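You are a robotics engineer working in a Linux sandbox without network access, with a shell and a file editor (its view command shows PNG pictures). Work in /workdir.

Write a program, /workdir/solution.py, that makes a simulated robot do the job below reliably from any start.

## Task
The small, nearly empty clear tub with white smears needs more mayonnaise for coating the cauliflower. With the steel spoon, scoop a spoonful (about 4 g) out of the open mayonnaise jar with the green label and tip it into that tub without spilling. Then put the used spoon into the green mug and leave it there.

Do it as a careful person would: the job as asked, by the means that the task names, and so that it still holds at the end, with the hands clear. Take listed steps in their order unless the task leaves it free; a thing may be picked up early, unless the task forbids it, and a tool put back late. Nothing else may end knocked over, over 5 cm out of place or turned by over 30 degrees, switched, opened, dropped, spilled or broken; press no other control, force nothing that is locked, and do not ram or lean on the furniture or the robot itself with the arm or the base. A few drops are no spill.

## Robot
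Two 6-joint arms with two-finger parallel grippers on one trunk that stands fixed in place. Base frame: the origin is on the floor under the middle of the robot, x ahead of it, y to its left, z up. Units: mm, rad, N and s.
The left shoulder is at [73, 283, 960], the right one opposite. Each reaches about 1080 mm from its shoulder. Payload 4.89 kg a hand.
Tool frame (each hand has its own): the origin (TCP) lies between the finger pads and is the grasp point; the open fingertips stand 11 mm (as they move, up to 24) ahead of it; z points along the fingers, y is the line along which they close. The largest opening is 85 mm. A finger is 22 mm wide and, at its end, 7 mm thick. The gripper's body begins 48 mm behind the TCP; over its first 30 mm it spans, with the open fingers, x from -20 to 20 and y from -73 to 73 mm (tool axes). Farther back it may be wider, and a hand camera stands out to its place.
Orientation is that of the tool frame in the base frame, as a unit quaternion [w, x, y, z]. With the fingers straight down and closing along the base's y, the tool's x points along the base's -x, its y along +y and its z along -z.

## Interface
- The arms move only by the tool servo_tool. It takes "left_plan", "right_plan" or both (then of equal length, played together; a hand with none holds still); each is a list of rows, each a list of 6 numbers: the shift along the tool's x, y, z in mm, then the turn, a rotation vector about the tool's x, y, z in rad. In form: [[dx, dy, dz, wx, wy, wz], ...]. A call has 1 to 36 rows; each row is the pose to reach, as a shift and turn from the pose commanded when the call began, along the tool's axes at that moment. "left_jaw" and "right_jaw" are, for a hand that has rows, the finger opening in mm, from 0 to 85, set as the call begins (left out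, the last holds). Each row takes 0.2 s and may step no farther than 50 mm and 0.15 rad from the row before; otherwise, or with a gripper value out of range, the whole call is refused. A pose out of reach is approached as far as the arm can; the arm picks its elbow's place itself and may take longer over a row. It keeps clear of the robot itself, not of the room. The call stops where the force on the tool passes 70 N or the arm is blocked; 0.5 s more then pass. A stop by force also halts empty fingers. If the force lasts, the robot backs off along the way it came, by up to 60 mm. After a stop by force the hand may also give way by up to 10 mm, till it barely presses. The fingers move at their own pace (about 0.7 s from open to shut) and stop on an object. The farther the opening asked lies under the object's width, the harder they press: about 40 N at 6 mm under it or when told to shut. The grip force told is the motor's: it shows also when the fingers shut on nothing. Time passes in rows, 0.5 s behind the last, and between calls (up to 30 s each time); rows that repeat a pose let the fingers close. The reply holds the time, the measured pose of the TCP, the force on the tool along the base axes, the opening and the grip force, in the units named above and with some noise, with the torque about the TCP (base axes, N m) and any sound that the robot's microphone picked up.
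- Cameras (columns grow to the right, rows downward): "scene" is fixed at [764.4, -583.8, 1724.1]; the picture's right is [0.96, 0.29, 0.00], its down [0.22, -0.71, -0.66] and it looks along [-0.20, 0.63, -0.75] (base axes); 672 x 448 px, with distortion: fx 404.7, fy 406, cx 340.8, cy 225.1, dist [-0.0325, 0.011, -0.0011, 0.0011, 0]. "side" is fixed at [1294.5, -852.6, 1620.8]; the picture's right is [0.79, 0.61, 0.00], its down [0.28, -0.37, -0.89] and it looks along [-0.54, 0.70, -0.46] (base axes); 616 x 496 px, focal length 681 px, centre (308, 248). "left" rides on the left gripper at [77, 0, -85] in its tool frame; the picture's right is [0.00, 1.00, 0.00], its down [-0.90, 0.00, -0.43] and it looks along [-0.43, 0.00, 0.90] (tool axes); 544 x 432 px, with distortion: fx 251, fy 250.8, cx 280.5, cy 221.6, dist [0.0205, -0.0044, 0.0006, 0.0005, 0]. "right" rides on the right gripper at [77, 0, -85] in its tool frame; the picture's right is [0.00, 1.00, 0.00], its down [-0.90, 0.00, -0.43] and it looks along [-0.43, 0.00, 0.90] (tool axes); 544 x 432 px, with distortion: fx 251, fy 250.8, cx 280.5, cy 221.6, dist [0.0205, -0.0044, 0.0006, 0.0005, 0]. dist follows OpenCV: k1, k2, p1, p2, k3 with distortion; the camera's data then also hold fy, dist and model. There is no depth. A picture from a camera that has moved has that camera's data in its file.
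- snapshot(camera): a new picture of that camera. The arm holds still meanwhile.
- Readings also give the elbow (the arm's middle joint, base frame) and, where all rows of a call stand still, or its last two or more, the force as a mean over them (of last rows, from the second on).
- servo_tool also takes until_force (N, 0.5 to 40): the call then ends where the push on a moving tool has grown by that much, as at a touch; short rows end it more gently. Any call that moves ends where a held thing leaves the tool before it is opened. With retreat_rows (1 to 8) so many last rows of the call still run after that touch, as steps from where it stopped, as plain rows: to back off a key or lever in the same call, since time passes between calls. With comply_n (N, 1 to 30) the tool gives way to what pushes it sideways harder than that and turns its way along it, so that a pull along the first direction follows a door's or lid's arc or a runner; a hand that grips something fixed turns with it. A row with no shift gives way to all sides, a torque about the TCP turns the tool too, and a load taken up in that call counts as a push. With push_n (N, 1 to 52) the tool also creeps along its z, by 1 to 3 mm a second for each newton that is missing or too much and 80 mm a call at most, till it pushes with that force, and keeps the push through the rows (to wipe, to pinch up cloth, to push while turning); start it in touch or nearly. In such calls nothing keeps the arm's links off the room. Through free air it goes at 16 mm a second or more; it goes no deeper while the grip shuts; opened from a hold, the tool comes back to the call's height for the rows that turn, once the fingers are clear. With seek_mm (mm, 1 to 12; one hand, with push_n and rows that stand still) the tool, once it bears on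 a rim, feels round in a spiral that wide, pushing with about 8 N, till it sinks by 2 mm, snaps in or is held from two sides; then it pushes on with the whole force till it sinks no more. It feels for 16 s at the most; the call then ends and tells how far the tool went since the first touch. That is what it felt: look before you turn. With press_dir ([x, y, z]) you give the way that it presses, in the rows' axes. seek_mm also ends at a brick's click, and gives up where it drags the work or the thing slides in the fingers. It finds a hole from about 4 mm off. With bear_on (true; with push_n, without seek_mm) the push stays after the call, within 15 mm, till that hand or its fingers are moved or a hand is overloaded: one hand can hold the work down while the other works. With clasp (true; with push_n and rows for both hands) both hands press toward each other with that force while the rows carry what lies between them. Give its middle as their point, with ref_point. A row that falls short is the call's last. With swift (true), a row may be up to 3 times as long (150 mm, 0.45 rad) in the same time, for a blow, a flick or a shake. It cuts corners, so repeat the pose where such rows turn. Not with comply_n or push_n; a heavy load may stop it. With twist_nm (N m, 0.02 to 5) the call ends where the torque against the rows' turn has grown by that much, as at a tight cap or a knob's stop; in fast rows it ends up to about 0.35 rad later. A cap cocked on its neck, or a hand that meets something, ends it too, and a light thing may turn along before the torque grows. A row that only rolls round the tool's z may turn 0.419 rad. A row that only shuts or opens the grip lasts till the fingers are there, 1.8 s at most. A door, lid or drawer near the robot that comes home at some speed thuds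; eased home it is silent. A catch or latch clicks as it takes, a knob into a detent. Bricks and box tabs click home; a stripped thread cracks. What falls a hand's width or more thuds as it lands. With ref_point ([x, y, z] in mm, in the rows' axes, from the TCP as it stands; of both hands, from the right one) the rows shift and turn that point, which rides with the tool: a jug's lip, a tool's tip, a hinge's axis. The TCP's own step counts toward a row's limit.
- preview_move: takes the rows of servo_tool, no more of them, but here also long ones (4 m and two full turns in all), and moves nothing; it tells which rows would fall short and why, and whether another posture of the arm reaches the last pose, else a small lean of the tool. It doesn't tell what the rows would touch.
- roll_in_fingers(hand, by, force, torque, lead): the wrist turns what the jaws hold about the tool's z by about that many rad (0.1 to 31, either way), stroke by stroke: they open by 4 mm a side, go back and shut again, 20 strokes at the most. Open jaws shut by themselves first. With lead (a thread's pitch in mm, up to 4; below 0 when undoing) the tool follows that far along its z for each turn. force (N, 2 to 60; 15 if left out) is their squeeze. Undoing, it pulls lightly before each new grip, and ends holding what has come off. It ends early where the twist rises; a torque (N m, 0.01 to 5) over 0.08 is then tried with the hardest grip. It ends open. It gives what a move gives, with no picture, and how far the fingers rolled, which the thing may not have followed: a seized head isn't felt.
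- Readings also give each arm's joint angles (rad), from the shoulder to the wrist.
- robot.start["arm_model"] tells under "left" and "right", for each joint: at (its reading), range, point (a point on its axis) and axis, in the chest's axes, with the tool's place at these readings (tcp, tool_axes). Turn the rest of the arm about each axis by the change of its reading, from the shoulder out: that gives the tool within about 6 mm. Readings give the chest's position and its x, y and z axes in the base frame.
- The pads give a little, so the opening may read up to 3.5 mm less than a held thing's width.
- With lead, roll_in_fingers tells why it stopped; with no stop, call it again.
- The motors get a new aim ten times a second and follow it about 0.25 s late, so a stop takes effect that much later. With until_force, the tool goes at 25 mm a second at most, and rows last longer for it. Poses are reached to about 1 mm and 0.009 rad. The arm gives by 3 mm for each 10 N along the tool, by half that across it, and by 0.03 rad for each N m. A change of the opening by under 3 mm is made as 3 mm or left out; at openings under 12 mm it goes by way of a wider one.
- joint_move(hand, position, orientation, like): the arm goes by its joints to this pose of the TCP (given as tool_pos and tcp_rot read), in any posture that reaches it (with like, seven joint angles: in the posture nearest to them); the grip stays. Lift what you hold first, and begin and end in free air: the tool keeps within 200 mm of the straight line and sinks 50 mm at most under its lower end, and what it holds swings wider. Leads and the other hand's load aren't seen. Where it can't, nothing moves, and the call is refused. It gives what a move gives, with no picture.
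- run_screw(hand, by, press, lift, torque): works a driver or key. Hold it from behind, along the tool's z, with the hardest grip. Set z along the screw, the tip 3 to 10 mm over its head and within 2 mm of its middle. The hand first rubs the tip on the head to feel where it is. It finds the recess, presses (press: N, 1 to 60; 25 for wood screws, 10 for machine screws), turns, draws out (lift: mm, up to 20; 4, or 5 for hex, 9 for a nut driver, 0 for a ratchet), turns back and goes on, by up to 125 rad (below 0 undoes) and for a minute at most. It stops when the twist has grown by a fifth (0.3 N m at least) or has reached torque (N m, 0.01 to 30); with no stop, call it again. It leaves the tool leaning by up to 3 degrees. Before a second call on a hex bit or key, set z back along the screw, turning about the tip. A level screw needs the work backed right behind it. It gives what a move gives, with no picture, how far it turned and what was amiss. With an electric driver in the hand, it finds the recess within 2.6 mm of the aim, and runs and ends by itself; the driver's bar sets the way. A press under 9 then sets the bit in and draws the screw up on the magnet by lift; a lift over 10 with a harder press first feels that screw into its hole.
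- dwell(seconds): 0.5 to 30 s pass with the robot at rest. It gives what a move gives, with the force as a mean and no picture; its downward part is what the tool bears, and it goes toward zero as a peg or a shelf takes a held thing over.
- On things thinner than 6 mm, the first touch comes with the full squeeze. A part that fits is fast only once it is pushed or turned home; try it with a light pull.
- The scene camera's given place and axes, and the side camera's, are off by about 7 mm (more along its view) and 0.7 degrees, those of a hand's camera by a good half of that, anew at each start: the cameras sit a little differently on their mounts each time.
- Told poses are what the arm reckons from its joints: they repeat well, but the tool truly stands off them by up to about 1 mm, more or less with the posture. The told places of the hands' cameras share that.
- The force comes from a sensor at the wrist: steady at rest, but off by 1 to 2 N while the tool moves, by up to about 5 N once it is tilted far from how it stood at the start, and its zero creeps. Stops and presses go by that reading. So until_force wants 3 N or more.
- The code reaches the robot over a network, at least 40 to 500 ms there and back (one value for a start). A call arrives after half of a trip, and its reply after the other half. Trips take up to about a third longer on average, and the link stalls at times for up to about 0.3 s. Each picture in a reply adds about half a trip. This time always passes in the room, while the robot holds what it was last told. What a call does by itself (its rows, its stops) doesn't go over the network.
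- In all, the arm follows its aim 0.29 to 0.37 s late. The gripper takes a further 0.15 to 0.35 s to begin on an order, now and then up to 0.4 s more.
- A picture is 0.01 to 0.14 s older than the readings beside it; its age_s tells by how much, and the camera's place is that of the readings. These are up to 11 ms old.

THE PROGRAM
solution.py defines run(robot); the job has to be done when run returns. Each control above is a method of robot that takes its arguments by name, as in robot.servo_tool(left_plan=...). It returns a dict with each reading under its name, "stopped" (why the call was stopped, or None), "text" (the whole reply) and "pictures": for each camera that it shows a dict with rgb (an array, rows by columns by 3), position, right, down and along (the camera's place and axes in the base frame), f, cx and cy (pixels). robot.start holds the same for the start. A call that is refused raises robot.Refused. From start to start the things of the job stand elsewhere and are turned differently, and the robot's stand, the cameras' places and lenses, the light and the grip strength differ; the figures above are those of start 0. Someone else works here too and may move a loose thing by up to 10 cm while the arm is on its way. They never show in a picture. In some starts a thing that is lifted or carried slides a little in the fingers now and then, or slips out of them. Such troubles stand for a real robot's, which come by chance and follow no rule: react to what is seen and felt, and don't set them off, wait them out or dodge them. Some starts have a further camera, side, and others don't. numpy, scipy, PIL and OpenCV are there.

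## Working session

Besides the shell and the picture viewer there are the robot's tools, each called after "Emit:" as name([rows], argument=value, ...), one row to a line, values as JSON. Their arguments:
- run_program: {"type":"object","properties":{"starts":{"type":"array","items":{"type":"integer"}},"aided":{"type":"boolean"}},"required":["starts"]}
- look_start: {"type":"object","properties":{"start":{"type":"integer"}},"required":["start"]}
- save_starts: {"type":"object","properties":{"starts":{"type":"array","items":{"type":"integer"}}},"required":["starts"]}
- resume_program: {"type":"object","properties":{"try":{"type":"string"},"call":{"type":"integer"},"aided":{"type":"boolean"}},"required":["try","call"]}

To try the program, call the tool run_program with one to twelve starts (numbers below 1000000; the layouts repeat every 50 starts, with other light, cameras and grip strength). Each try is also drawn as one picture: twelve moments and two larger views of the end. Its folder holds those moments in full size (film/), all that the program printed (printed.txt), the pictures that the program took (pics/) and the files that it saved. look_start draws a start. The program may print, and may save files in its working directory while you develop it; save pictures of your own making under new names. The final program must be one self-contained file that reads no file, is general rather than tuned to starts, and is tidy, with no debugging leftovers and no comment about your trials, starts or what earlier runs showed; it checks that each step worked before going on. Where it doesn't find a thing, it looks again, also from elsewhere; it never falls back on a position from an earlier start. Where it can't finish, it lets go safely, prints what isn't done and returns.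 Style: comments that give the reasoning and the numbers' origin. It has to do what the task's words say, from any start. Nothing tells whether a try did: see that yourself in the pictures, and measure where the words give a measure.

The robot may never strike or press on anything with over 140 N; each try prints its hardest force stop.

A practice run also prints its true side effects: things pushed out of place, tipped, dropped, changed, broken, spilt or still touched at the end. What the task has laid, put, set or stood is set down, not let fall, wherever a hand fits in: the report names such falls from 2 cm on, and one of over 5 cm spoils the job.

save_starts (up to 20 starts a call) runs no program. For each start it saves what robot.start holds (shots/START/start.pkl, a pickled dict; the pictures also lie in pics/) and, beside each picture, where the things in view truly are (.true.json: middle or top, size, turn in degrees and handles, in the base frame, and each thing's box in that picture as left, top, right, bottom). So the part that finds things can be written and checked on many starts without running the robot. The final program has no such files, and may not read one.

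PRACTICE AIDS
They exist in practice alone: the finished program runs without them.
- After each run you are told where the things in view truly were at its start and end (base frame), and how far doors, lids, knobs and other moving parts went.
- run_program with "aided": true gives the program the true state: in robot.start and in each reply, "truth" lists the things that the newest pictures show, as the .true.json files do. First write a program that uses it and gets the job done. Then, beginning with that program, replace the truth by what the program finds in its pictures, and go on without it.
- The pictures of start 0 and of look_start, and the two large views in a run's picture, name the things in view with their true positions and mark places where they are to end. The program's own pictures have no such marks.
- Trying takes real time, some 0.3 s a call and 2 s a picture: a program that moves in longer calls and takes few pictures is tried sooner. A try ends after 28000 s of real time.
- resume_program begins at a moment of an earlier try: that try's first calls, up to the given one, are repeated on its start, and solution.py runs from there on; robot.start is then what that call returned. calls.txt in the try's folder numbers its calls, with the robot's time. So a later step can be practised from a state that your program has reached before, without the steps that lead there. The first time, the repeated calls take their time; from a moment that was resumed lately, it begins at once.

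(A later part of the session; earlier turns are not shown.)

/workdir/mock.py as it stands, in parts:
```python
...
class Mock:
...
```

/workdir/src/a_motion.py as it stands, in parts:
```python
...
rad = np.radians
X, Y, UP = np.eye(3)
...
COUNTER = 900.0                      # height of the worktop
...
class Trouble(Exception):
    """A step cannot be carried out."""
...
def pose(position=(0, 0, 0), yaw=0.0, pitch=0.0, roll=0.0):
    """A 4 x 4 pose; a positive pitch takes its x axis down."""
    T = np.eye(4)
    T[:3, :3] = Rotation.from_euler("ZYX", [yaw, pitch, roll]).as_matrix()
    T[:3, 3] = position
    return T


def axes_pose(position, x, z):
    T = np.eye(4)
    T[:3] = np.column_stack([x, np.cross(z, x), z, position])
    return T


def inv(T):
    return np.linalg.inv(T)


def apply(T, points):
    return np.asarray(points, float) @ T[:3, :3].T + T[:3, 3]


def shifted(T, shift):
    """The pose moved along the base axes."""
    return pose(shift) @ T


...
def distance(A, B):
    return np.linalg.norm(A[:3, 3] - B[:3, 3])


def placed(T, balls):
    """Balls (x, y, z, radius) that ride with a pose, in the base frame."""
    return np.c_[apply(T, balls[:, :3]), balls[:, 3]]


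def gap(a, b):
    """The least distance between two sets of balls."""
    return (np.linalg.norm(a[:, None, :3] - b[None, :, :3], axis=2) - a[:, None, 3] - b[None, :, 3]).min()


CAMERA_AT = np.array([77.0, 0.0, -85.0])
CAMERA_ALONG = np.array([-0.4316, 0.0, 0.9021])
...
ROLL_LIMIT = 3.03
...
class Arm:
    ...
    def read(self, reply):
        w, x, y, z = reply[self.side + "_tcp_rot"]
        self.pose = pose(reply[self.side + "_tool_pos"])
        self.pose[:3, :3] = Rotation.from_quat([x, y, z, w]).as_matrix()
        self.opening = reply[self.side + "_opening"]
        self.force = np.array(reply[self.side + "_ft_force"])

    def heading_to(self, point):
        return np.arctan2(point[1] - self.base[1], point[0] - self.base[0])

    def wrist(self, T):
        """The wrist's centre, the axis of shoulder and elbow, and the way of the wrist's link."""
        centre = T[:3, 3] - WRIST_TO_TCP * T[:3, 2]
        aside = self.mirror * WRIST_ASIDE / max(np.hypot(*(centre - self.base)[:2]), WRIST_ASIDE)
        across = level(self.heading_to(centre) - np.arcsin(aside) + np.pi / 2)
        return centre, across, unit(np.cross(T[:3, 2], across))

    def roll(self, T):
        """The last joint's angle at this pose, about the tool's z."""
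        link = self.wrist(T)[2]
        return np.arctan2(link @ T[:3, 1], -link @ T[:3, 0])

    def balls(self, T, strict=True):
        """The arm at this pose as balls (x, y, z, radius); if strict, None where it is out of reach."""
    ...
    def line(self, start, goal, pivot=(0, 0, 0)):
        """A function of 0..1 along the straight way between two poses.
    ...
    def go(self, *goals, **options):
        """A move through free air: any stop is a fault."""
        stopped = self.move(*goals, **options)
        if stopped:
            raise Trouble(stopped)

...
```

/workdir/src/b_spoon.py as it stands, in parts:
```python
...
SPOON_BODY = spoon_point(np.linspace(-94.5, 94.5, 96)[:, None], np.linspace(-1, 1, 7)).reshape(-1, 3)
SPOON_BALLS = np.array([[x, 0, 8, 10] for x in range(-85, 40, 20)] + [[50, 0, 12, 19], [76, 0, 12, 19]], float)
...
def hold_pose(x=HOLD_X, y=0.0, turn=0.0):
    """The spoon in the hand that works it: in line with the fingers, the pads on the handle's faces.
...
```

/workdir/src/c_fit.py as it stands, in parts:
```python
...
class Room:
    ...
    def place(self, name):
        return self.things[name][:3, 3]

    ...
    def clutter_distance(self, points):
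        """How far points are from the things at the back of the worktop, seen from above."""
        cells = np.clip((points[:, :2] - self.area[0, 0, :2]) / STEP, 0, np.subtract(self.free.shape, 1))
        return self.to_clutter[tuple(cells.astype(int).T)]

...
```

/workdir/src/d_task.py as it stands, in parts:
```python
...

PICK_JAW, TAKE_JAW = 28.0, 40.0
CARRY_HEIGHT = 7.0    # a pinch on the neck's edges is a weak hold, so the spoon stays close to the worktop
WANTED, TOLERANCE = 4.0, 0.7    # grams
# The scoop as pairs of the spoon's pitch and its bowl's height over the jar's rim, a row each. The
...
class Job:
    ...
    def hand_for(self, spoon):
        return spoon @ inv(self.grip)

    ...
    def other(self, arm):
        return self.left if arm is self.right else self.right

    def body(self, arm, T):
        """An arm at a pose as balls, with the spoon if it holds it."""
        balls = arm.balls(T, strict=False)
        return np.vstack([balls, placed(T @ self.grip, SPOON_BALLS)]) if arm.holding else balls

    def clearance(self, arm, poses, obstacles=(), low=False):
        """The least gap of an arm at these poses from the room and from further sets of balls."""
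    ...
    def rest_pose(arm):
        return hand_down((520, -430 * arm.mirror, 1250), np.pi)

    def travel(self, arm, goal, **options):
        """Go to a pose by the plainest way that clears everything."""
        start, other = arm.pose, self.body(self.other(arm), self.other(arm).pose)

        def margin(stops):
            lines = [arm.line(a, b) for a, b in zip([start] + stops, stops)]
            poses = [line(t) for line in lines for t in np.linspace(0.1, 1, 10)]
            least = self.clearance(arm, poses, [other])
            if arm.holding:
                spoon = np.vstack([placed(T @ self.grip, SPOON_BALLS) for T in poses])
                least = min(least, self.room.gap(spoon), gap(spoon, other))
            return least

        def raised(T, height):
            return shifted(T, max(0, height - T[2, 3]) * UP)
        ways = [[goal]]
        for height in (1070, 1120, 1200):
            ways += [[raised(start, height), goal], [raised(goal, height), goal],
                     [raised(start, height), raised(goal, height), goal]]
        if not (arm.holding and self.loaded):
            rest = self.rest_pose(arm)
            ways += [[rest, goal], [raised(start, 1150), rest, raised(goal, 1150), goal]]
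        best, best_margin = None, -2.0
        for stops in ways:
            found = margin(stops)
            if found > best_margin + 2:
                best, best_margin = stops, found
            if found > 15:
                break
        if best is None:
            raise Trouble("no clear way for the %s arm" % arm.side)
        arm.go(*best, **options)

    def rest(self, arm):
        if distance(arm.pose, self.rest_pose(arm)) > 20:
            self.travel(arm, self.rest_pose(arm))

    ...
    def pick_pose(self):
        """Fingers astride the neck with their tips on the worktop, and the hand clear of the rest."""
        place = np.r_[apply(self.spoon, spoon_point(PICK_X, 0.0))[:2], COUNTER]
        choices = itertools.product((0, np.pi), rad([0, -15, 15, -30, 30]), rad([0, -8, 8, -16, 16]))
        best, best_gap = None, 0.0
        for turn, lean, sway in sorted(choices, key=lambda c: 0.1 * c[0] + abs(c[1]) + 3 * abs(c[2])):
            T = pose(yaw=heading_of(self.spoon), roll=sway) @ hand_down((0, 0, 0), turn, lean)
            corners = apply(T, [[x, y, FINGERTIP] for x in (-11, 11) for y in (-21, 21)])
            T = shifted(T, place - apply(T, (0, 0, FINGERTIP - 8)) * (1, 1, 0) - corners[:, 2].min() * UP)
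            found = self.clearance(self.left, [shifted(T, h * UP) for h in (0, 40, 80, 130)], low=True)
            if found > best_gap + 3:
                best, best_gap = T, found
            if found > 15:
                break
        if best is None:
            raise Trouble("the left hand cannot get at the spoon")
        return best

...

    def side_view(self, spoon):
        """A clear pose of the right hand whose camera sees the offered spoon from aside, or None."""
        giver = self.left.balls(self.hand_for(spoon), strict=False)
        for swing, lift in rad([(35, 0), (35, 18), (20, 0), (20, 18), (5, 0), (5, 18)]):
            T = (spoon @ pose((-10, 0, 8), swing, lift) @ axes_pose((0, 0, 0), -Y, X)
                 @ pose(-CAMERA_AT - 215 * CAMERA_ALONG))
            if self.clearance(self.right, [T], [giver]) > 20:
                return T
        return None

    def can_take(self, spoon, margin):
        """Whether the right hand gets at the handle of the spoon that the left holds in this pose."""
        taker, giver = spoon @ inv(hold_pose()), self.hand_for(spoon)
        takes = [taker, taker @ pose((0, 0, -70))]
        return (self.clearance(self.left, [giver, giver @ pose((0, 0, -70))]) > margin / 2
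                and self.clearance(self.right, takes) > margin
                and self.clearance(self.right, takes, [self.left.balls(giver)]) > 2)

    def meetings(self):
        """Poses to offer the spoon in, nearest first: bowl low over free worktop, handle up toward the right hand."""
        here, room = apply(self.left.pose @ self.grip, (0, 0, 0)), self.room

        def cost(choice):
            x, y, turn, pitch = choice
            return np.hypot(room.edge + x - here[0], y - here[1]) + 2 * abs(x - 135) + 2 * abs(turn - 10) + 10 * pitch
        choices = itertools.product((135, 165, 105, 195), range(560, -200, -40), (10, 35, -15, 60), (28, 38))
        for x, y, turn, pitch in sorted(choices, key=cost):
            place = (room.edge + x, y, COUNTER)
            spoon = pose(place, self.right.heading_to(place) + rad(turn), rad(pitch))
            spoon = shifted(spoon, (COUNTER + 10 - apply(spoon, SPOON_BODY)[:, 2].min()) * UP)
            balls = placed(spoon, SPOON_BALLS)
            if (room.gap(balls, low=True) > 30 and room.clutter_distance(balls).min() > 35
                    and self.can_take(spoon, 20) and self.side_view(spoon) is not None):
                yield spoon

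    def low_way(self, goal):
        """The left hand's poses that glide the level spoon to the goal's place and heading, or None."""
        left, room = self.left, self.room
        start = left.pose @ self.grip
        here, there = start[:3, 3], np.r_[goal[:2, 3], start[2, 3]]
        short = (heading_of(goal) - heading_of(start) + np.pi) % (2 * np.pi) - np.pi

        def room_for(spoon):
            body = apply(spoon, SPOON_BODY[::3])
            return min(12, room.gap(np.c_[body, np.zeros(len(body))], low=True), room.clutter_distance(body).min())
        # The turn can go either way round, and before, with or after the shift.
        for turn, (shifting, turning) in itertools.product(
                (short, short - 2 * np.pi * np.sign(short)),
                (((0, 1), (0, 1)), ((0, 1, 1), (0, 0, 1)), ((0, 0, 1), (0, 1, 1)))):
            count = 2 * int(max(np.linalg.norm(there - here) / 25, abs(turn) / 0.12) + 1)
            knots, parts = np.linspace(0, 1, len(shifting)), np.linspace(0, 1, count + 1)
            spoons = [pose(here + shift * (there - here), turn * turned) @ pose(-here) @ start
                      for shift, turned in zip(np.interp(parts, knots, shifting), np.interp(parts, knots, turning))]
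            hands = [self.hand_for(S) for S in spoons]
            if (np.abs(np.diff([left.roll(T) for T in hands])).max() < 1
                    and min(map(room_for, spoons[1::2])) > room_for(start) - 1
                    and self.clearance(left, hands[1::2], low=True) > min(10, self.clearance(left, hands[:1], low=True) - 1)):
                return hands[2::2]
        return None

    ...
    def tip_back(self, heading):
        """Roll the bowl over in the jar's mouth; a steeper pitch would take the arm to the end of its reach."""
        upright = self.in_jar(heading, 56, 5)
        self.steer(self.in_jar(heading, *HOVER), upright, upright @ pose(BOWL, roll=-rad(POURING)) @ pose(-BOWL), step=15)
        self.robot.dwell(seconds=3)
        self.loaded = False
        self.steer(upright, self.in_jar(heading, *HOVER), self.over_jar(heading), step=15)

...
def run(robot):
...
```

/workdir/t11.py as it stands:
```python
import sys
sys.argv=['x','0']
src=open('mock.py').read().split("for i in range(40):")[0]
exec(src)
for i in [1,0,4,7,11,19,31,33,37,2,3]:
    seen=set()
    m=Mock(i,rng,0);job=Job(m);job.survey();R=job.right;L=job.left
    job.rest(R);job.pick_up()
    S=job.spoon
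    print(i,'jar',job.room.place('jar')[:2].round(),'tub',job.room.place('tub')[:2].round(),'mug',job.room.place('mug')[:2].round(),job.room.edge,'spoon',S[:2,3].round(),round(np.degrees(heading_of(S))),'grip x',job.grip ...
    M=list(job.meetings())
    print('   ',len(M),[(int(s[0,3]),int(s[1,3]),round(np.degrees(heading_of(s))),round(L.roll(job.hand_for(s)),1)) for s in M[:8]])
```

```bash
cd /workdir; python - <<'EOF'
s=open('src/d_task.py').read()
s=s.replace('''            return np.hypot(room.edge + x - here[0], y - here[1]) + 2 * abs(x - 135) + 2 * abs(turn - 10) + 10 * pitch
        choices = itertools.product((135, 165, 105, 195), range(560, -200, -40), (10, 35, -15, 60), (28, 38))''','''            return np.hypot(room.edge + x - here[0], y - here[1]) + 2 * abs(x - 135) + abs(turn - 10) + 8 * pitch
        choices = itertools.product(range(75, 200, 30), range(560, -200, -40), range(-70, 60, 15), (28, 38, 48))''')
s=s.replace("and self.can_take(spoon, 20) and","and self.can_take(spoon, 16) and")
s=s.replace("itertools.product((0, np.pi), rad([0, -15, 15, -30, 30]), rad([0, -8, 8, -16, 16]))","itertools.product(rad([0, -7, 7]), rad([0, -15, 15, -30, 30]), rad([0, -8, 8, -16, 16]))")
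s=s.replace("key=lambda c: 0.1 * c[0] + abs(c[1]) + 3 * abs(c[2])","key=lambda c: abs(c[0]) + abs(c[1]) + 3 * abs(c[2])")
open('src/d_task.py','w').write(s)
EOF
python t11.py | sed 's/np.float64//g'; python mock.py 0
```

```text
1 jar [679. 182.] tub [716. -35.] mug [ 676. -276.] 578.0 spoon [750. 533.] 27 grip x [ 1. -0. -0.] roll 3.03
    102 [(713, 440, 43, (2.8)), (713, 440, 28, (3.0)), (683, 480, 45, (2.8)), (713, 400, 26, (2.9)), (683, 480, 30, (3.0)), (713, 440, 58, (2.6)), (683, 440, 44, (2.8)), (713, 440, 43, (2.8))]
0 jar [673. 177.] tub [704. -28.] mug [ 752. -256.] 578.0 spoon [715. 528.] 10 grip x [ 1.  0. -0.] roll -2.95
    110 [(713, 440, 43, (2.8)), (713, 440, 28, (3.0)), (683, 480, 30, (3.0)), (713, 400, 26, (2.9)), (713, 440, 58, (2.6)), (683, 440, 44, (2.8)), (683, 440, 29, (3.0)), (653, 520, 48, (2.8))]
4 jar [618. 187.] tub [662. -32.] mug [ 697. -265.] 576.0 spoon [665. 420.] -114 grip x [1. 0. 0.] roll -0.95
    149 [(651, 440, 31, (2.9)), (651, 400, 29, (2.9)), (681, 360, -4, (-3.0)), (651, 400, -1, (-3.0)), (711, 440, 58, (2.7)), (711, 400, 57, (2.7)), (651, 480, 32, (3.0)), (711, 400, 72, (2.5))]
7 jar [661. 238.] tub [651. -16.] mug [ 679. -205.] 576.5 spoon [631. 445.] 97 grip x [1. 0. 0.] roll 1.76
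    92 [(681, 440, 29, (3.0)), (681, 480, 30, (3.0)), (651, 440, 30, (2.9)), (651, 480, 47, (2.8)), (681, 360, 26, (2.9)), (651, 480, 32, (3.0)), (651, 400, 29, (2.9)), (681, 480, 60, (2.7))]
11 jar [722. 227.] tub [651.  48.] mug [ 747. -277.] 576.5 spoon [752. 489.] 113 grip x [ 1.  0. -0.] roll 1.49
    106 [(711, 440, 28, (3.0)), (711, 480, 59, (2.7)), (711, 400, 27, (2.9)), (711, 480, 44, (2.8)), (741, 440, 27, (3.0)), (681, 520, 47, (2.8)), (711, 440, 43, (2.8)), (681, 480, 30, (3.0))]
19 jar [592. 158.] tub [620. -37.] mug [ 601. -233.] 545.5 spoon [583. 349.] 52 grip x [1. 0. 0.] roll 2.38
    184 [(680, 400, 103, (1.8)), (680, 360, -3, (-3.0)), (650, 360, -2, (-3.0)), (620, 360, 29, (2.9)), (680, 280, -22, (-2.9)), (650, 400, -1, (-3.0)), (650, 320, -19, (-2.9)), (680, 360, 102, (1.8))]
31 jar [626. 184.] tub [687. -10.] mug [ 721. -376.] 578.0 spoon [649. 474.] 31 grip x [ 1. -0. -0.] roll 2.93
    128 [(653, 480, 32, (3.0)), (653, 440, 45, (2.8)), (683, 400, 28, (2.9)), (653, 440, 30, (2.9)), (653, 400, 29, (2.9)), (713, 440, 58, (2.7)), (653, 440, 60, (2.6)), (683, 360, -4, (-3.0))]
33 jar [632. 141.] tub [677. -70.] mug [ 719. -320.] 578.0 spoon [673. 306.] -13 grip x [ 1. -0. -0.] roll -2.89
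    158 [(713, 320, -6, (-3.0)), (713, 280, -23, (-2.9)), (683, 360, 26, (2.9)), (713, 360, 40, (2.8)), (683, 280, -22, (-2.9)), (653, 320, 26, (2.9)), (683, 360, -4, (-3.0)), (653, 280, 25, (2.8))]
37 jar [641. 250.] tub [640.  44.] mug [ 707. -142.] 565.5 spoon [642. 510.] -111 grip x [ 1.  0. -0.] roll -0.84
    83 [(670, 480, 31, (3.0)), (640, 520, 48, (2.8)), (640, 520, 33, (3.0)), (700, 480, 45, (2.8)), (640, 480, 32, (3.0)), (670, 480, 46, (2.8)), (640, 520, 63, (2.7)), (640, 440, 31, (2.9))]
2 jar [817. 130.] tub [ 749. -145.] mug [ 794. -355.] 578.0 spoon [692. 263.] -110 grip x [ 1. -0. -0.] roll -1.28
    457 [(713, 280, 52, (2.4)), (713, 240, 50, (2.4)), (713, 240, 65, (2.2)), (713, 280, 37, (2.7)), (713, 240, 35, (2.6)), (713, 280, 22, (2.9)), (713, 320, 54, (2.5)), (713, 240, 20, (2.8))]
3 jar [636. 184.] tub [692. -92.] mug [ 756. -323.] 578.0 spoon [722. 441.] 177 grip x [ 1.  0. -0.] roll 0.3
    159 [(683, 440, 29, (3.0)), (683, 400, 28, (2.9)), (713, 440, 58, (2.7)), (713, 320, -6, (-3.0)), (713, 400, 56, (2.7)), (653, 440, 45, (2.8)), (713, 400, 71, (2.5)), (683, 360, -4, (-3.0))]
0 215s cpu 1.5 gap 26 48  [('right', array([ 627.,  117., 1140.]), ['scoop', 'tip_back', 'steer'])] 
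1 205s cpu 1.4 gap 26 5  [('right', array([ 633.,  122., 1140.]), ['scoop', 'tip_back', 'steer'])] 
2 202s cpu 1.5 gap -2 29  [('right', array([ 763.,   77., 1140.]), ['scoop', 'tip_back', 'steer'])] 
3 204s cpu 1.5 gap 35 22  [('right', array([ 592.,  122., 1140.]), ['scoop', 'tip_back', 'steer'])] 
4 206s cpu 1.5 gap 25 32  [('right', array([ 576.,  125., 1140.]), ['scoop', 'tip_back', 'steer'])] 
5 211s cpu 1.4 gap 31 21  [('right', array([ 662.,   -3., 1140.]), ['scoop', 'tip_back', 'steer'])] 
6 206s cpu 1.4 gap 26 20  [('right', array([ 620.,   56., 1140.]), ['scoop', 'tip_back', 'steer'])] 
7 200s cpu 1.3 gap 37 10  [('right', array([ 619.,  175., 1140.]), ['scoop', 'tip_back', 'steer'])] 
8 210s cpu 1.2 gap 46 13  [('right', array([ 651.,    6., 1140.]), ['scoop', 'tip_back', 'steer'])] 
9 205s cpu 1.3 gap 26 - 7  [('right', array([ 768.,  114., 1140.]), ['scoop', 'tip_back', 'steer'])] 
10 212s cpu 1.3 gap 25 37  [('right', array([ 619.,   99., 1140.]), ['scoop', 'tip_back', 'steer'])] 
11 204s cpu 1.3 gap 38 13  [('right', array([ 676.,  167., 1140.]), ['scoop', 'tip_back', 'steer'])] 
12 209s cpu 1.2 gap 44 9  [('right', array([ 608.,    8., 1140.]), ['scoop', 'tip_back', 'steer'])] 
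13 203s cpu 1.3 gap 34 9  [('right', array([ 702.,  150., 1140.]), ['scoop', 'tip_back', 'steer'])] 
14 205s cpu 1.3 gap 26 14  [('right', array([ 679.,   86., 1140.]), ['scoop', 'tip_back', 'steer'])] 
15 197s cpu 1.4 gap 0 11  [('right', array([ 743.,   15., 1140.]), ['scoop', 'tip_back', 'steer'])] 
16 216s cpu 1.6 gap 31 31  [('right', array([ 643.,   11., 1140.]), ['scoop', 'tip_back', 'steer'])] 
17 211s cpu 1.5 gap 26 32  [('right', array([ 697.,  102., 1140.]), ['scoop', 'tip_back', 'steer'])] 
18 211s cpu 1.5 gap 27 41  [('right', array([ 582.,   88., 1140.]), ['scoop', 'tip_back', 'steer'])] 
19 203s cpu 1.3 gap 32 8  [('right', array([ 549.,   96., 1140.]), ['scoop', 'tip_back', 'steer'])] 
20 221s cpu 1.4 gap 45 42  [('right', array([ 697.,   43., 1140.]), ['scoop', 'tip_back', 'steer'])] 
21 208s cpu 1.2 gap 50 3  [('right', array([ 752.,   98., 1140.]), ['scoop', 'tip_back', 'steer'])] 
22 209s cpu 1.3 gap 44 7  [('right', array([ 771.,   62., 1140.]), ['scoop', 'tip_back', 'steer'])] 
23 209s cpu 1.2 gap 36 12  [('right', array([ 631.,   30., 1140.]), ['scoop', 'tip_back', 'steer'])] 
24 226s cpu 1.4 gap 35 49  [('right', array([ 660.,  -15., 1140.]), ['scoop', 'tip_back', 'steer'])] 
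25 209s cpu 1.2 gap 45 3  [('right', array([ 674.,  -26., 1140.]), ['scoop', 'tip_back', 'steer'])] 
26 207s cpu 1.3 gap 31 10  [('right', array([ 603.,   82., 1140.]), ['scoop', 'tip_back', 'steer'])] 
27 51s cpu 0.8 gap 7 6 Trouble('no clear way for the right arm')['work:1253', 'hand_over:1034', 'travel:786']  Stopped: no clear way for the right arm.
28 206s cpu 1.4 gap 44 20  [('right', array([ 646.,  122., 1140.]), ['scoop', 'tip_back', 'steer'])] 
29 212s cpu 1.3 gap 34 29  [('right', array([ 755.,   80., 1140.]), ['scoop', 'tip_back', 'steer'])] 
30 205s cpu 1.2 gap 27 3  [('right', array([ 626.,   91., 1140.]), ['scoop', 'tip_back', 'steer'])] 
31 201s cpu 1.2 gap 25 1  [('right', array([ 583.,  122., 1140.]), ['scoop', 'tip_back', 'steer'])] 
32 217s cpu 1.3 gap 27 40  [('right', array([ 582.,   14., 1140.]), ['scoop', 'tip_back', 'steer'])] 
33 46s cpu 0.5 gap 251 2 Trouble('no clear way for the right arm')['work:1253', 'hand_over:1026', 'travel:786']  Stopped: no clear way for the right arm.
34 215s cpu 1.4 gap 31 34  [('right', array([ 675.,  105., 1140.]), ['scoop', 'tip_back', 'steer'])] 
35 202s cpu 1.3 gap 26 19  [('right', array([ 707.,  194., 1140.]), ['scoop', 'tip_back', 'steer'])] 
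36 216s cpu 1.3 gap 34 40  [('right', array([ 676.,   41., 1140.]), ['scoop', 'tip_back', 'steer'])] 
37 204s cpu 1.3 gap 28 32  [('right', array([ 600.,  186., 1140.]), ['scoop', 'tip_back', 'steer'])] 
38 207s cpu 1.2 gap 35 14  [('right', array([ 736.,   90., 1140.]), ['scoop', 'tip_back', 'steer'])] 
39 209s cpu 1.2 gap 35 12  [('right', array([ 729.,   94., 1140.]), ['scoop', 'tip_back', 'steer'])] 
```

```bash
cd /workdir; sed -i 's/roll=-rad(POURING)/roll=rad(POURING)/' src/d_task.py; cat > t12.py <<'EOF'
import sys
I=int(sys.argv[1])
sys.argv=['x',sys.argv[2]]
src=open('mock.py').read().split("for i in range(40):")[0]
exec(src)
tr=Job.travel
def travel(s,arm,goal,**k):
    try: tr(s,arm,goal,**k)
    except Trouble:
        O=s.other(arm);ob=s.body(O,O.pose)
        print('from',arm.pose[:3,3].round(),arm.pose[:3,2].round(2),round(arm.roll(arm.pose),2),'to',goal[:3,3].round(),goal[:3,2].round(2),round(arm.roll(goal),2),'other',O.pose[:3,3].round(),'jar',s.room.place('jar').round())
        ln=arm.line(arm.pose,goal)
        for t in np.linspace(0,1,11):
            T=ln(t);b=arm.balls(T,False);g=[s.room.gap(b[k:k+1]) for k in range(len(b))]
            print('  ',arm.balls(T) is not None,round(arm.roll(T),2),round(T[:3,2]@arm.wrist(T)[1],2),round(min(g)),np.argmin(g),round(gap(b,ob)))
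        raise
Job.travel=travel
for i in range(I+1):
    seen=set()
    m=Mock(i,rng,int(sys.argv[1]))
try: run(m)
except Trouble: pass
EOF
python t12.py 27 0; python t12.py 33 0
```

```text
from [ 609.  314. 1030.] [ 0.66  0.28 -0.69] -1.01 to [ 557.  368. 1006.] [ 0.93 -0.06 -0.37] -0.88 other [708. 358. 959.] jar [597. 227. 900.]
   True -1.01 -0.32 23 39 21
   True -1.0 -0.39 31 39 9
   True -0.98 -0.45 31 48 1
   True -0.97 -0.51 32 48 -7
   True -0.95 -0.57 35 48 -14
   True -0.94 -0.62 40 48 -14
   True -0.93 -0.68 47 48 -17
   True -0.91 -0.72 56 48 -13
   True -0.9 -0.77 63 23 -3
   True -0.89 -0.81 68 23 5
   True -0.88 -0.85 71 37 16
Stopped: no clear way for the right arm.
from [ 520. -430. 1250.] [ 0.  0. -1.] -0.32 to [ 617.  278. 1003.] [ 0.86  0.25 -0.44] -1.09 other [738. 317. 959.] jar [632. 141. 900.]
   True -0.32 0.0 269 37 462
   True -0.29 -0.04 233 37 457
   True -0.26 -0.11 206 32 456
   True -0.25 -0.19 190 32 393
   True -0.28 -0.28 189 37 326
   True -0.34 -0.36 158 37 251
   True -0.43 -0.44 107 37 182
   True -0.56 -0.49 37 37 123
   True -0.72 -0.52 -8 37 75
   True -0.9 -0.53 14 32 43
   True -1.09 -0.51 26 48 31
Stopped: no clear way for the right arm.
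```

```bash
cd /workdir; python - <<'EOF'
s=open('src/d_task.py').read()
a=s.index('    def travel(self');b=s.index('    def rest(self, arm)')
s=s[:a]+'''    def travel(self, arm, goal, **options):
        """Go to a pose by the shortest of some plain ways that clears everything."""
        start, other = arm.pose, self.body(self.other(arm), self.other(arm).pose)

        def legs(stops):
            return list(zip([start] + stops, stops))

        def margin(stops):
            least = np.inf
            for a, b in legs(stops):
                poses = list(map(arm.line(a, b), np.linspace(0, 1, 8 + int(distance(a, b) / 30))[1:]))
                least = min(least, self.clearance(arm, poses, [other]))
                if arm.holding:
                    spoon = np.vstack([placed(T @ self.grip, SPOON_BALLS) for T in poses])
                    least = min(least, self.room.gap(spoon), gap(spoon, other))
            return least

        def ways_out(T):
            return ([[]] + [[shifted(T, (height - T[2, 3]) * UP)] for height in (1070, 1120, 1200) if height > T[2, 3] + 20]
                    + [[T @ pose((0, 0, -back))] for back in (50, 120)] + [[shifted(T, -120 * X)]])
        ways = [first + last + [goal] for first in ways_out(start) for last in ways_out(goal)]
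        if not self.loaded or not arm.holding:
            ways += [first + [self.rest_pose(arm)] + last + [goal] for first in ways_out(start)[:3] for last in ways_out(goal)[:3]]
        best, best_margin = None, 0.0
        for stops in sorted(ways, key=lambda stops: sum(distance(a, b) + 10 for a, b in legs(stops))):
            found = margin(stops)
            if found > best_margin + 2:
                best, best_margin = stops, found
            if found > 15:
                break
        if best is None:
            raise Trouble("no clear way for the %s arm" % arm.side)
        arm.go(*best, **options)

'''+s[b:]
a=s.index('    def meetings(self');b=s.index('    def low_way')
s=s[:a]+'''    def meetings(self):
        """Poses to offer the spoon in, nearest first: bowl low over free worktop, handle up toward the right hand."""
        left, room = self.left, self.room
        here, choices = apply(left.pose @ self.grip, (0, 0, 0)), []
        for pitch in (28, 38, 48):
            tilted = pose(pitch=rad(pitch))
            tilted = shifted(tilted, (COUNTER + 10 - apply(tilted, SPOON_BODY)[:, 2].min()) * UP)
            for x, y, turn in itertools.product(range(75, 200, 30), range(-160, 600, 40), range(-70, 60, 15)):
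                place = (room.edge + x, y, 0)
                spoon = pose(place, self.right.heading_to(place) + rad(turn)) @ tilted
                roll = left.roll(self.hand_for(spoon))
                if abs(roll) < ROLL_LIMIT - 0.06:
                    # Counted in mm of way: turning, nearness to the worktop's borders, an odd heading and a steep pitch.
                    choices.append((np.hypot(*(place - here)[:2]) + 60 * abs(roll - left.roll(left.pose))
                                    + 2 * abs(x - 135) + abs(turn - 10) + 8 * pitch, spoon))
        for _, spoon in sorted(choices, key=lambda choice: choice[0]):
            balls = placed(spoon, SPOON_BALLS)
            if (room.gap(balls, low=True) > 30 and room.clutter_distance(balls).min() > 35
                    and self.can_take(spoon, 16) and self.side_view(spoon) is not None):
                yield spoon

'''+s[b:]
open('src/d_task.py','w').write(s)
EOF
(python mock.py 0 > tmp/m0.txt; python mock.py 2 > tmp/m2.txt) & (python mock.py 1 > tmp/m1.txt; python mock.py 3 > tmp/m3.txt); wait; for k in 0 1 2 3; do echo seed $k; awk '{printf "%s:%s/%s/%s/%s ", $1,$4,$6,$7,$8} END{print ""}' tmp/m$k.txt; grep -h "Trouble\|Error\|array" tmp/m$k.txt; done
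```

```text
seed 0
0:1.8/30/10/Trouble('no 1:1.8/26/5/ 2:1.7/50/13/Trouble('no 3:1.8/35/22/ 4:1.7/25/22/ 5:1.6/31/21/ 6:1.6/26/20/ 7:1.6/37/10/ 8:1.6/46/13/ 9:1.6/26/-/4 10:1.7/30/9/Trouble('no 11:1.5/38/13/ 12:1.7/44/9/ 13:2.4/34/6/ 14:1.5/26/14/ 15:1.6/29/11/ 16:2.8/3/14/ 17:1.6/26/32/ 18:2.6/6/7/ 19:1.5/32/8/ 20:1.6/50/3/Trouble('no 21:1.4/50/3/ 22:1.5/44/7/ 23:1.5/36/9/ 24:1.7/72/8/Trouble('no 25:1.5/45/3/ 26:1.5/31/10/ 27:1.6/288/8/Trouble('no 28:1.9/44/20/ 29:1.7/34/29/ 30:1.7/27/3/ 31:1.6/25/4/ 32:1.8/30/6/Trouble('no 33:1.8/23/2/Trouble('no 34:2.0/31/34/ 35:1.7/26/19/ 36:1.9/50/4/Trouble('no 37:1.8/37/30/ 38:1.7/35/14/ 39:1.8/35/12/ 
0 53s cpu 1.8 gap 30 10 Trouble('no clear way for the right arm')['work:1258', 'hand_over:1039', 'travel:787']  Stopped: no clear way for the right arm.
2 49s cpu 1.7 gap 50 13 Trouble('no clear way for the right arm')['work:1258', 'hand_over:1039', 'travel:787']  Stopped: no clear way for the right arm.
10 49s cpu 1.7 gap 30 9 Trouble('no clear way for the right arm')['work:1258', 'hand_over:1039', 'travel:787']  Stopped: no clear way for the right arm.
20 50s cpu 1.6 gap 50 3 Trouble('no clear way for the right arm')['work:1258', 'hand_over:1039', 'travel:787']  Stopped: no clear way for the right arm.
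24 52s cpu 1.7 gap 72 8 Trouble('no clear way for the right arm')['work:1258', 'hand_over:1039', 'travel:787']  Stopped: no clear way for the right arm.
27 46s cpu 1.6 gap 288 8 Trouble('no clear way for the right arm')['work:1258', 'hand_over:1031', 'travel:787']  Stopped: no clear way for the right arm.
32 49s cpu 1.8 gap 30 6 Trouble('no clear way for the right arm')['work:1258', 'hand_over:1039', 'travel:787']  Stopped: no clear way for the right arm.
33 50s cpu 1.8 gap 23 2 Trouble('no clear way for the right arm')['work:1258', 'hand_over:1039', 'travel:787']  Stopped: no clear way for the right arm.
36 49s cpu 1.9 gap 50 4 Trouble('no clear way for the right arm')['work:1258', 'hand_over:1039', 'travel:787']  Stopped: no clear way for the right arm.
seed 1
0:1.7/30/14/Trouble('no 1:2.0/26/37/ 2:1.6/50/3/Trouble('no 3:1.6/288/10/Trouble('no 4:1.7/25/38/ 5:1.6/31/29/ 6:1.7/26/37/ 7:1.5/37/5/ 8:1.8/72/3/Trouble('no 9:1.5/26/2/ 10:1.6/25/8/ 11:1.7/47/33/ 12:1.6/50/10/Trouble('no 13:1.7/34/40/ 14:2.7/6/5/ 15:1.6/50/4/Trouble('no 16:2.8/3/18/ 17:1.5/55/3/ 18:2.6/6/10/ 19:1.5/25/4/ 20:1.6/50/8/Trouble('no 21:1.5/50/29/ 22:1.4/44/3/ 23:1.5/36/17/ 24:1.4/35/8/ 25:1.5/50/5/Trouble('no 26:2.6/8/4/ 27:1.7/288/8/Trouble('no 28:1.8/25/13/ 29:1.7/34/20/ 30:1.7/30/3/Trouble('no 31:1.7/232/8/Trouble('no 32:1.7/27/27/ 33:1.8/25/4/ 34:3.1/6/7/ 35:1.8/27/27/ 36:1.8/50/13/Trouble('no 37:1.7/34/18/ 38:1.8/35/10/ 39:1.9/35/4/ 
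0 52s cpu 1.7 gap 30 14 Trouble('no clear way for the right arm')['work:1258', 'hand_over:1039', 'travel:787']  Stopped: no clear way for the right arm.
2 50s cpu 1.6 gap 50 3 Trouble('no clear way for the right arm')['work:1258', 'hand_over:1039', 'travel:787']  Stopped: no clear way for the right arm.
3 49s cpu 1.6 gap 288 10 Trouble('no clear way for the right arm')['work:1258', 'hand_over:1031', 'travel:787']  Stopped: no clear way for the right arm.
8 51s cpu 1.8 gap 72 3 Trouble('no clear way for the right arm')['work:1258', 'hand_over:1039', 'travel:787']  Stopped: no clear way for the right arm.
12 50s cpu 1.6 gap 50 10 Trouble('no clear way for the right arm')['work:1258', 'hand_over:1039', 'travel:787']  Stopped: no clear way for the right arm.
15 50s cpu 1.6 gap 50 4 Trouble('no clear way for the right arm')['work:1258', 'hand_over:1039', 'travel:787']  Stopped: no clear way for the right arm.
20 50s cpu 1.6 gap 50 8 Trouble('no clear way for the right arm')['work:1258', 'hand_over:1039', 'travel:787']  Stopped: no clear way for the right arm.
25 50s cpu 1.5 gap 50 5 Trouble('no clear way for the right arm')['work:1258', 'hand_over:1039', 'travel:787']  Stopped: no clear way for the right arm.
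27 44s cpu 1.7 gap 288 8 Trouble('no clear way for the right arm')['work:1258', 'hand_over:1031', 'travel:787']  Stopped: no clear way for the right arm.
30 49s cpu 1.7 gap 30 3 Trouble('no clear way for the right arm')['work:1258', 'hand_over:1039', 'travel:787']  Stopped: no clear way for the right arm.
31 45s cpu 1.7 gap 232 8 Trouble('no clear way for the right arm')['work:1258', 'hand_over:1031', 'travel:787']  Stopped: no clear way for the right arm.
36 49s cpu 1.8 gap 50 13 Trouble('no clear way for the right arm')['work:1258', 'hand_over:1039', 'travel:787']  Stopped: no clear way for the right arm.
seed 2
0:2.3/26/2/34 1:2.5/18/2/5 2:2.1/27/2/- 3:2.4/25/2/30 4:1.8/288/2/6 5:3.3/5/2/4 6:2.0/30/2/9 7:2.2/25/2/14 8:1.9/50/2/13 9:2.0/26/2/4 10:2.2/25/2/4 11:2.2/29/2/25 12:2.2/21/2/16 13:1.9/34/2/2 14:2.1/26/2/3 15:2.0/29/2/4 16:2.2/19/2/17 17:2.0/34/2/19 18:2.3/25/2/25 19:2.0/15/2/12 20:1.8/50/2/4 21:2.0/37/2/13 22:1.9/30/2/7 23:1.7/50/2/9 24:1.9/18/2/15 25:1.9/25/2/3 26:2.3/21/2/21 27:2.1/14/2/26 28:3.0/32/2/24 29:2.2/34/2/2 30:2.2/19/2/2 31:1.7/232/2/5 32:2.2/22/2/21 33:1.9/23/2/8 34:2.0/38/2/26 35:2.0/26/2/11 36:1.8/34/2/10 37:2.1/18/2/24 38:1.8/30/2/3 39:2.1/25/2/31 
4 48s cpu 1.8 gap 288 2 6 Trouble('no clear way for the right arm')['work:1258', 'hand_over:1031', 'travel:787']  Stopped: no clear way for the right arm.
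6 55s cpu 2.0 gap 30 2 9 Trouble('no clear way for the right arm')['work:1258', 'hand_over:1039', 'travel:787']  Stopped: no clear way for the right arm.
8 54s cpu 1.9 gap 50 2 13 Trouble('no clear way for the right arm')['work:1258', 'hand_over:1039', 'travel:787']  Stopped: no clear way for the right arm.
20 56s cpu 1.8 gap 50 2 4 Trouble('no clear way for the right arm')['work:1258', 'hand_over:1039', 'travel:787']  Stopped: no clear way for the right arm.
23 54s cpu 1.7 gap 50 2 9 Trouble('no clear way for the right arm')['work:1258', 'hand_over:1039', 'travel:787']  Stopped: no clear way for the right arm.
31 49s cpu 1.7 gap 232 2 5 Trouble('no clear way for the right arm')['work:1258', 'hand_over:1031', 'travel:787']  Stopped: no clear way for the right arm.
33 54s cpu 1.9 gap 23 2 8 Trouble('no clear way for the right arm')['work:1258', 'hand_over:1039', 'travel:787']  Stopped: no clear way for the right arm.
seed 3
0:2.2/43/2/25 1:2.4/54/2/25 2:2.1/50/2/15 3:2.0/288/2/8 4:2.2/25/2/9 5:2.0/31/2/5 6:2.1/26/2/21 7:2.0/37/2/3 8:2.1/50/2/4 9:2.1/50/2/- 10:2.1/25/2/9 11:2.1/38/2/10 12:2.2/44/2/5 13:1.9/34/2/4 14:2.1/26/2/31 15:2.0/29/2/5 16:1.9/31/2/11 17:2.1/25/2/29 18:1.9/34/2/4 19:2.0/32/2/3 20:1.9/45/2/3 21:2.0/50/2/3 22:2.0/50/2/13 23:2.0/50/2/11 24:2.1/35/2/41 25:1.9/50/2/3 26:3.0/8/2/6 27:2.0/34/2/3 28:3.3/6/2/9 29:2.1/50/2/14 30:2.0/27/2/31 31:2.2/25/2/27 32:2.0/27/2/3 33:2.0/25/2/3 34:2.1/31/2/4 35:2.1/72/2/5 36:2.0/50/2/6 37:2.1/37/2/41 38:2.1/35/2/34 39:1.9/35/2/12 
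2 80s cpu 2.1 gap 50 2 15 Trouble('no clear way for the right arm')['work:1258', 'hand_over:1039', 'travel:787']  Stopped: no clear way for the right arm.
3 78s cpu 2.0 gap 288 2 8 Trouble('no clear way for the right arm')['work:1258', 'hand_over:1031', 'travel:787']  Stopped: no clear way for the right arm.
8 81s cpu 2.1 gap 50 2 4 Trouble('no clear way for the right arm')['work:1258', 'hand_over:1039', 'travel:787']  Stopped: no clear way for the right arm.
9 82s cpu 2.1 gap 50 2 - 12 Trouble('no clear way for the right arm')['work:1258', 'hand_over:1039', 'travel:787']  Stopped: no clear way for the right arm.
22 81s cpu 2.0 gap 50 2 13 Trouble('no clear way for the right arm')['work:1258', 'hand_over:1039', 'travel:787']  Stopped: no clear way for the right arm.
23 81s cpu 2.0 gap 50 2 11 Trouble('no clear way for the right arm')['work:1258', 'hand_over:1039', 'travel:787']  Stopped: no clear way for the right arm.
25 82s cpu 1.9 gap 50 2 3 Trouble('no clear way for the right arm')['work:1258', 'hand_over:1039', 'travel:787']  Stopped: no clear way for the right arm.
29 80s cpu 2.1 gap 50 2 14 Trouble('no clear way for the right arm')['work:1258', 'hand_over:1039', 'travel:787']  Stopped: no clear way for the right arm.
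35 80s cpu 2.1 gap 72 2 5 Trouble('no clear way for the right arm')['work:1258', 'hand_over:1039', 'travel:787']  Stopped: no clear way for the right arm.
36 80s cpu 2.0 gap 50 2 6 Trouble('no clear way for the right arm')['work:1258', 'hand_over:1039', 'travel:787']  Stopped: no clear way for the right arm.
```

```bash
cd /workdir; python t12.py 20 0; python t12.py 24 0;  python t12.py 27 0
```

```text
from [614. 240. 995.] [ 0.89  0.25 -0.38] -1.02 to [ 597.  329. 1006.] [ 0.86 -0.36 -0.37] -0.32 other [736. 270. 959.] jar [750.  97. 900.]
   True -1.02 -0.52 59 39 50
   True -0.99 -0.58 60 39 31
   True -0.96 -0.65 61 39 15
   True -0.92 -0.7 62 39 4
   True -0.88 -0.75 63 39 0
   True -0.82 -0.79 64 39 4
   True -0.76 -0.83 65 39 14
   True -0.68 -0.86 66 39 16
   True -0.58 -0.89 67 39 17
   True -0.46 -0.91 68 39 19
   True -0.32 -0.92 69 39 23
Stopped: no clear way for the right arm.
from [629. 254. 995.] [ 0.78  0.49 -0.38] -1.19 to [ 588.  334. 1006.] [ 0.92 -0.1  -0.37] -0.88 other [738. 317. 959.] jar [715.  37. 900.]
   True -1.19 -0.19 56 40 50
   True -1.18 -0.28 58 40 42
   True -1.16 -0.37 60 40 36
   True -1.14 -0.45 62 39 30
   True -1.12 -0.52 63 39 24
   True -1.1 -0.59 64 39 12
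   True -1.07 -0.66 65 39 -2
   True -1.03 -0.71 67 39 -11
   True -0.99 -0.77 68 39 -11
   True -0.94 -0.81 70 37 -3
   True -0.88 -0.85 71 37 10
Stopped: no clear way for the right arm.
from [ 520. -430. 1250.] [-0.  0. -1.] -0.32 to [ 550.  328. 1007.] [ 0.86 -0.2  -0.47] -0.49 other [676. 312. 959.] jar [597. 227. 900.]
   True -0.32 0.0 253 37 460
   True -0.23 -0.08 220 37 456
   True -0.14 -0.17 200 32 443
   True -0.07 -0.29 190 32 362
   True -0.03 -0.4 196 37 267
   True -0.01 -0.51 158 37 173
   True -0.03 -0.6 131 37 85
   True -0.09 -0.69 84 37 10
   True -0.18 -0.75 18 37 -21
   True -0.31 -0.81 3 37 -4
   True -0.49 -0.85 46 32 15
Stopped: no clear way for the right arm.
```

```bash
cd /workdir; python - <<'EOF'
s=open('src/d_task.py').read()
a=s.index('    def travel(self');b=s.index('    def rest(self, arm)')
s=s[:a]+'''    def route(self, arm, start, goal, other, margin=0.0):
        """The stops of the shortest plain way that clears the room and the other arm's balls, or None."""
        def legs(stops):
            return list(zip([start] + stops, stops))

        def room_on(stops):
            least = np.inf
            for a, b in legs(stops):
                poses = list(map(arm.line(a, b), np.linspace(0, 1, 8 + int(distance(a, b) / 30))[1:]))
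                least = min(least, self.clearance(arm, poses, [other]))
                if arm.holding:
                    spoon = np.vstack([placed(T @ self.grip, SPOON_BALLS) for T in poses])
                    least = min(least, self.room.gap(spoon), gap(spoon, other))
            return least

        def ways_out(T):
            return ([[]] + [[shifted(T, (height - T[2, 3]) * UP)] for height in (1070, 1120, 1200) if height > T[2, 3] + 20]
                    + [[T @ pose((0, 0, -back))] for back in (50, 120)] + [[shifted(T, -120 * X)]])
        ways = [first + last + [goal] for first in ways_out(start) for last in ways_out(goal)]
        if not (arm.holding and self.loaded):
            ways += [first + [self.rest_pose(arm)] + last + [goal] for first in ways_out(start)[:3] for last in ways_out(goal)[:3]]
        best = None
        for stops in sorted(ways, key=lambda stops: sum(distance(a, b) + 10 for a, b in legs(stops))):
            found = room_on(stops)
            if found > margin:
                best, margin = stops, found + 2
            if found > 15:
                break
        return best

    def travel(self, arm, goal, **options):
        stops = self.route(arm, arm.pose, goal, self.body(self.other(arm), self.other(arm).pose))
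        if stops is None:
            raise Trouble("no clear way for the %s arm" % arm.side)
        arm.go(*stops, **options)

'''+s[b:]
a=s.index('    def side_view(self');b=s.index('    def meetings')
s=s[:a]+'''    def side_view(self, spoon):
        """A pose of the right hand that shows it the offered spoon from aside, on its way to the handle; or None."""
        right, giver = self.right, self.body(self.left, self.hand_for(spoon))
        for swing, lift in rad([(35, 0), (35, 18), (20, 0), (20, 18), (5, 0), (5, 18)]):
            T = (spoon @ pose((-10, 0, 8), swing, lift) @ axes_pose((0, 0, 0), -Y, X)
                 @ pose(-CAMERA_AT - 215 * CAMERA_ALONG))
            if (self.clearance(right, [T], [giver]) > 20 and self.route(right, right.pose, T, giver, 12)
                    and self.route(right, T, spoon @ inv(hold_pose()) @ BACK, giver, 12)):
                return T
        return None

    def can_take(self, spoon, margin):
        """Whether the right hand gets at the handle of the spoon that the left holds in this pose."""
        taker, giver = spoon @ inv(hold_pose()), self.hand_for(spoon)
        return (self.clearance(self.left, [giver, giver @ BACK]) > margin / 2
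                and self.clearance(self.right, [taker, taker @ BACK]) > margin
                and self.clearance(self.right, [taker, taker @ BACK], [self.left.balls(giver) + (0, 0, 0, margin)]) > margin)

'''+s[b:]
s=s.replace("@ pose((0, 0, -70))","@ BACK")
s=s.replace("PICK_JAW, TAKE_JAW = 28.0, 40.0\n","PICK_JAW, TAKE_JAW = 28.0, 40.0\nBACK = pose((0, 0, -70))    # from a grip to where the fingers are well clear of the spoon\n")
s=s.replace("""                and self.clearance(self.right, [taker, taker @ BACK]) > margin
""","")
s=s.replace("abs(turn - 10) + 8 * pitch","1.5 * abs(turn - 10) + 8 * pitch")
open('src/d_task.py','w').write(s)
EOF
cat > mk4.sh <<'EOF'
(python mock.py 0 > tmp/m0.txt; python mock.py 2 > tmp/m2.txt) & (python mock.py 1 > tmp/m1.txt; python mock.py 3 > tmp/m3.txt); wait; for k in 0 1 2 3; do echo seed $k; awk '{printf "%s:%s/%s/%s%s ", $1,$4,$6,$7,($8 ~ /^[0-9-]/ ? "/"$8 : "")} END{print ""}' tmp/m$k.txt; grep -h "Trouble\|Error\|array\|Lost" tmp/m$k.txt; done
EOF
bash mk4.sh
```

```text
seed 0
0:2.2/26/48 1:2.7/26/5 2:1.9/27/27 3:2.3/35/22 4:2.2/25/32 5:1.8/31/21 6:1.7/26/20 7:1.9/37/10 8:1.8/46/13 9:1.8/26/-/4 10:2.2/25/34 11:1.9/38/13 12:2.1/44/9 13:1.8/34/9 14:1.8/26/14 15:1.8/29/11 16:1.9/31/31 17:2.2/26/30 18:2.3/34/41 19:2.0/32/4 20:2.0/45/42 21:1.9/50/3 22:1.9/44/7 23:1.9/36/9 24:2.0/35/49 25:1.8/45/3 26:1.9/31/10 27:2.1/34/45 28:2.6/44/20 29:1.8/34/29 30:1.8/27/3 31:1.9/25/4 32:2.0/27/40 33:2.3/25/47 34:2.2/31/36 35:1.7/26/19 36:1.9/34/40 37:1.9/37/30 38:1.7/35/14 39:1.7/35/12 
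seed 1
0:2.3/26/47 1:3.0/26/37 2:2.0/27/41 3:2.6/35/51 4:2.1/25/38 5:1.8/31/29 6:1.9/26/37 7:1.7/37/5 8:2.1/46/46 9:1.7/26/2 10:1.8/25/5 11:2.1/38/35 12:2.3/44/35 13:2.0/34/40 14:1.9/55/42 15:1.9/29/38 16:2.2/31/27 17:2.0/55/3 18:2.5/34/48 19:2.0/25/11 20:2.4/45/34 21:1.9/50/29 22:1.8/44/3 23:1.8/36/17 24:1.8/35/8 25:2.0/45/42 26:2.2/31/44 27:2.2/25/34 28:2.6/25/13 29:2.0/34/20 30:2.3/27/43 31:2.1/25/38 32:2.0/27/27 33:1.9/25/4 34:2.0/31/47 35:1.9/27/27 36:1.8/34/29 37:2.1/37/17 38:2.0/35/10 39:2.0/35/4 
seed 2
0:2.5/26/2/34 1:3.3/18/2/5 2:2.3/27/2/- 3:2.7/25/2/30 4:2.7/14/2/45 5:2.1/26/2/39 6:2.3/20/2/49 7:2.5/25/2/18 8:2.3/18/2/32 9:2.1/26/2/4 10:2.5/25/2/4 11:2.2/29/2/25 12:2.6/21/2/16 13:2.0/34/2/2 14:2.1/26/2/3 15:2.1/29/2/4 16:2.3/19/2/17 17:2.2/34/2/19 18:2.5/25/2/25 19:2.3/15/2/23 20:2.8/31/2/- 21:2.1/37/2/15 22:2.0/30/2/7 23:2.2/19/2/42 24:2.0/18/2/15 25:2.0/25/2/3 26:2.5/21/2/21 27:2.8/14/2/31 28:2.1/32/2/24 29:2.1/34/2/2 30:2.0/19/2/2 31:2.5/25/2/43 32:2.1/22/2/21 33:3.2/25/2/- 34:2.4/38/2/28 35:2.0/26/2/11 36:2.0/34/2/10 37:2.6/18/2/24 38:1.9/30/2/3 39:2.1/25/2/31 
seed 3
0:2.4/43/2/25 1:3.1/54/2/25 2:2.0/27/2/27 3:2.4/35/2/47 4:2.4/25/2/9 5:1.9/31/2/5 6:2.2/26/2/21 7:2.1/37/2/3 8:2.3/46/2/38 9:2.4/26/2/- 10:2.2/25/2/7 11:2.1/38/2/10 12:2.4/44/2/5 13:2.0/34/2/4 14:2.2/26/2/31 15:2.0/29/2/5 16:2.0/31/2/11 17:2.1/25/2/27 18:2.4/34/2/15 19:2.2/32/2/3 20:2.1/45/2/3 21:2.2/50/2/3 22:2.1/44/2/29 23:2.3/36/2/41 24:2.1/35/2/41 25:2.2/45/2/46 26:2.4/31/2/41 27:2.1/34/2/3 28:2.9/44/2/44 29:2.0/34/2/28 30:2.1/27/2/31 31:2.8/25/2/35 32:2.1/27/2/3 33:2.2/25/2/4 34:2.2/31/2/2 35:2.3/27/2/49 36:2.2/34/2/40 37:2.4/37/2/41 38:2.3/35/2/34 39:2.0/35/2/12 
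```

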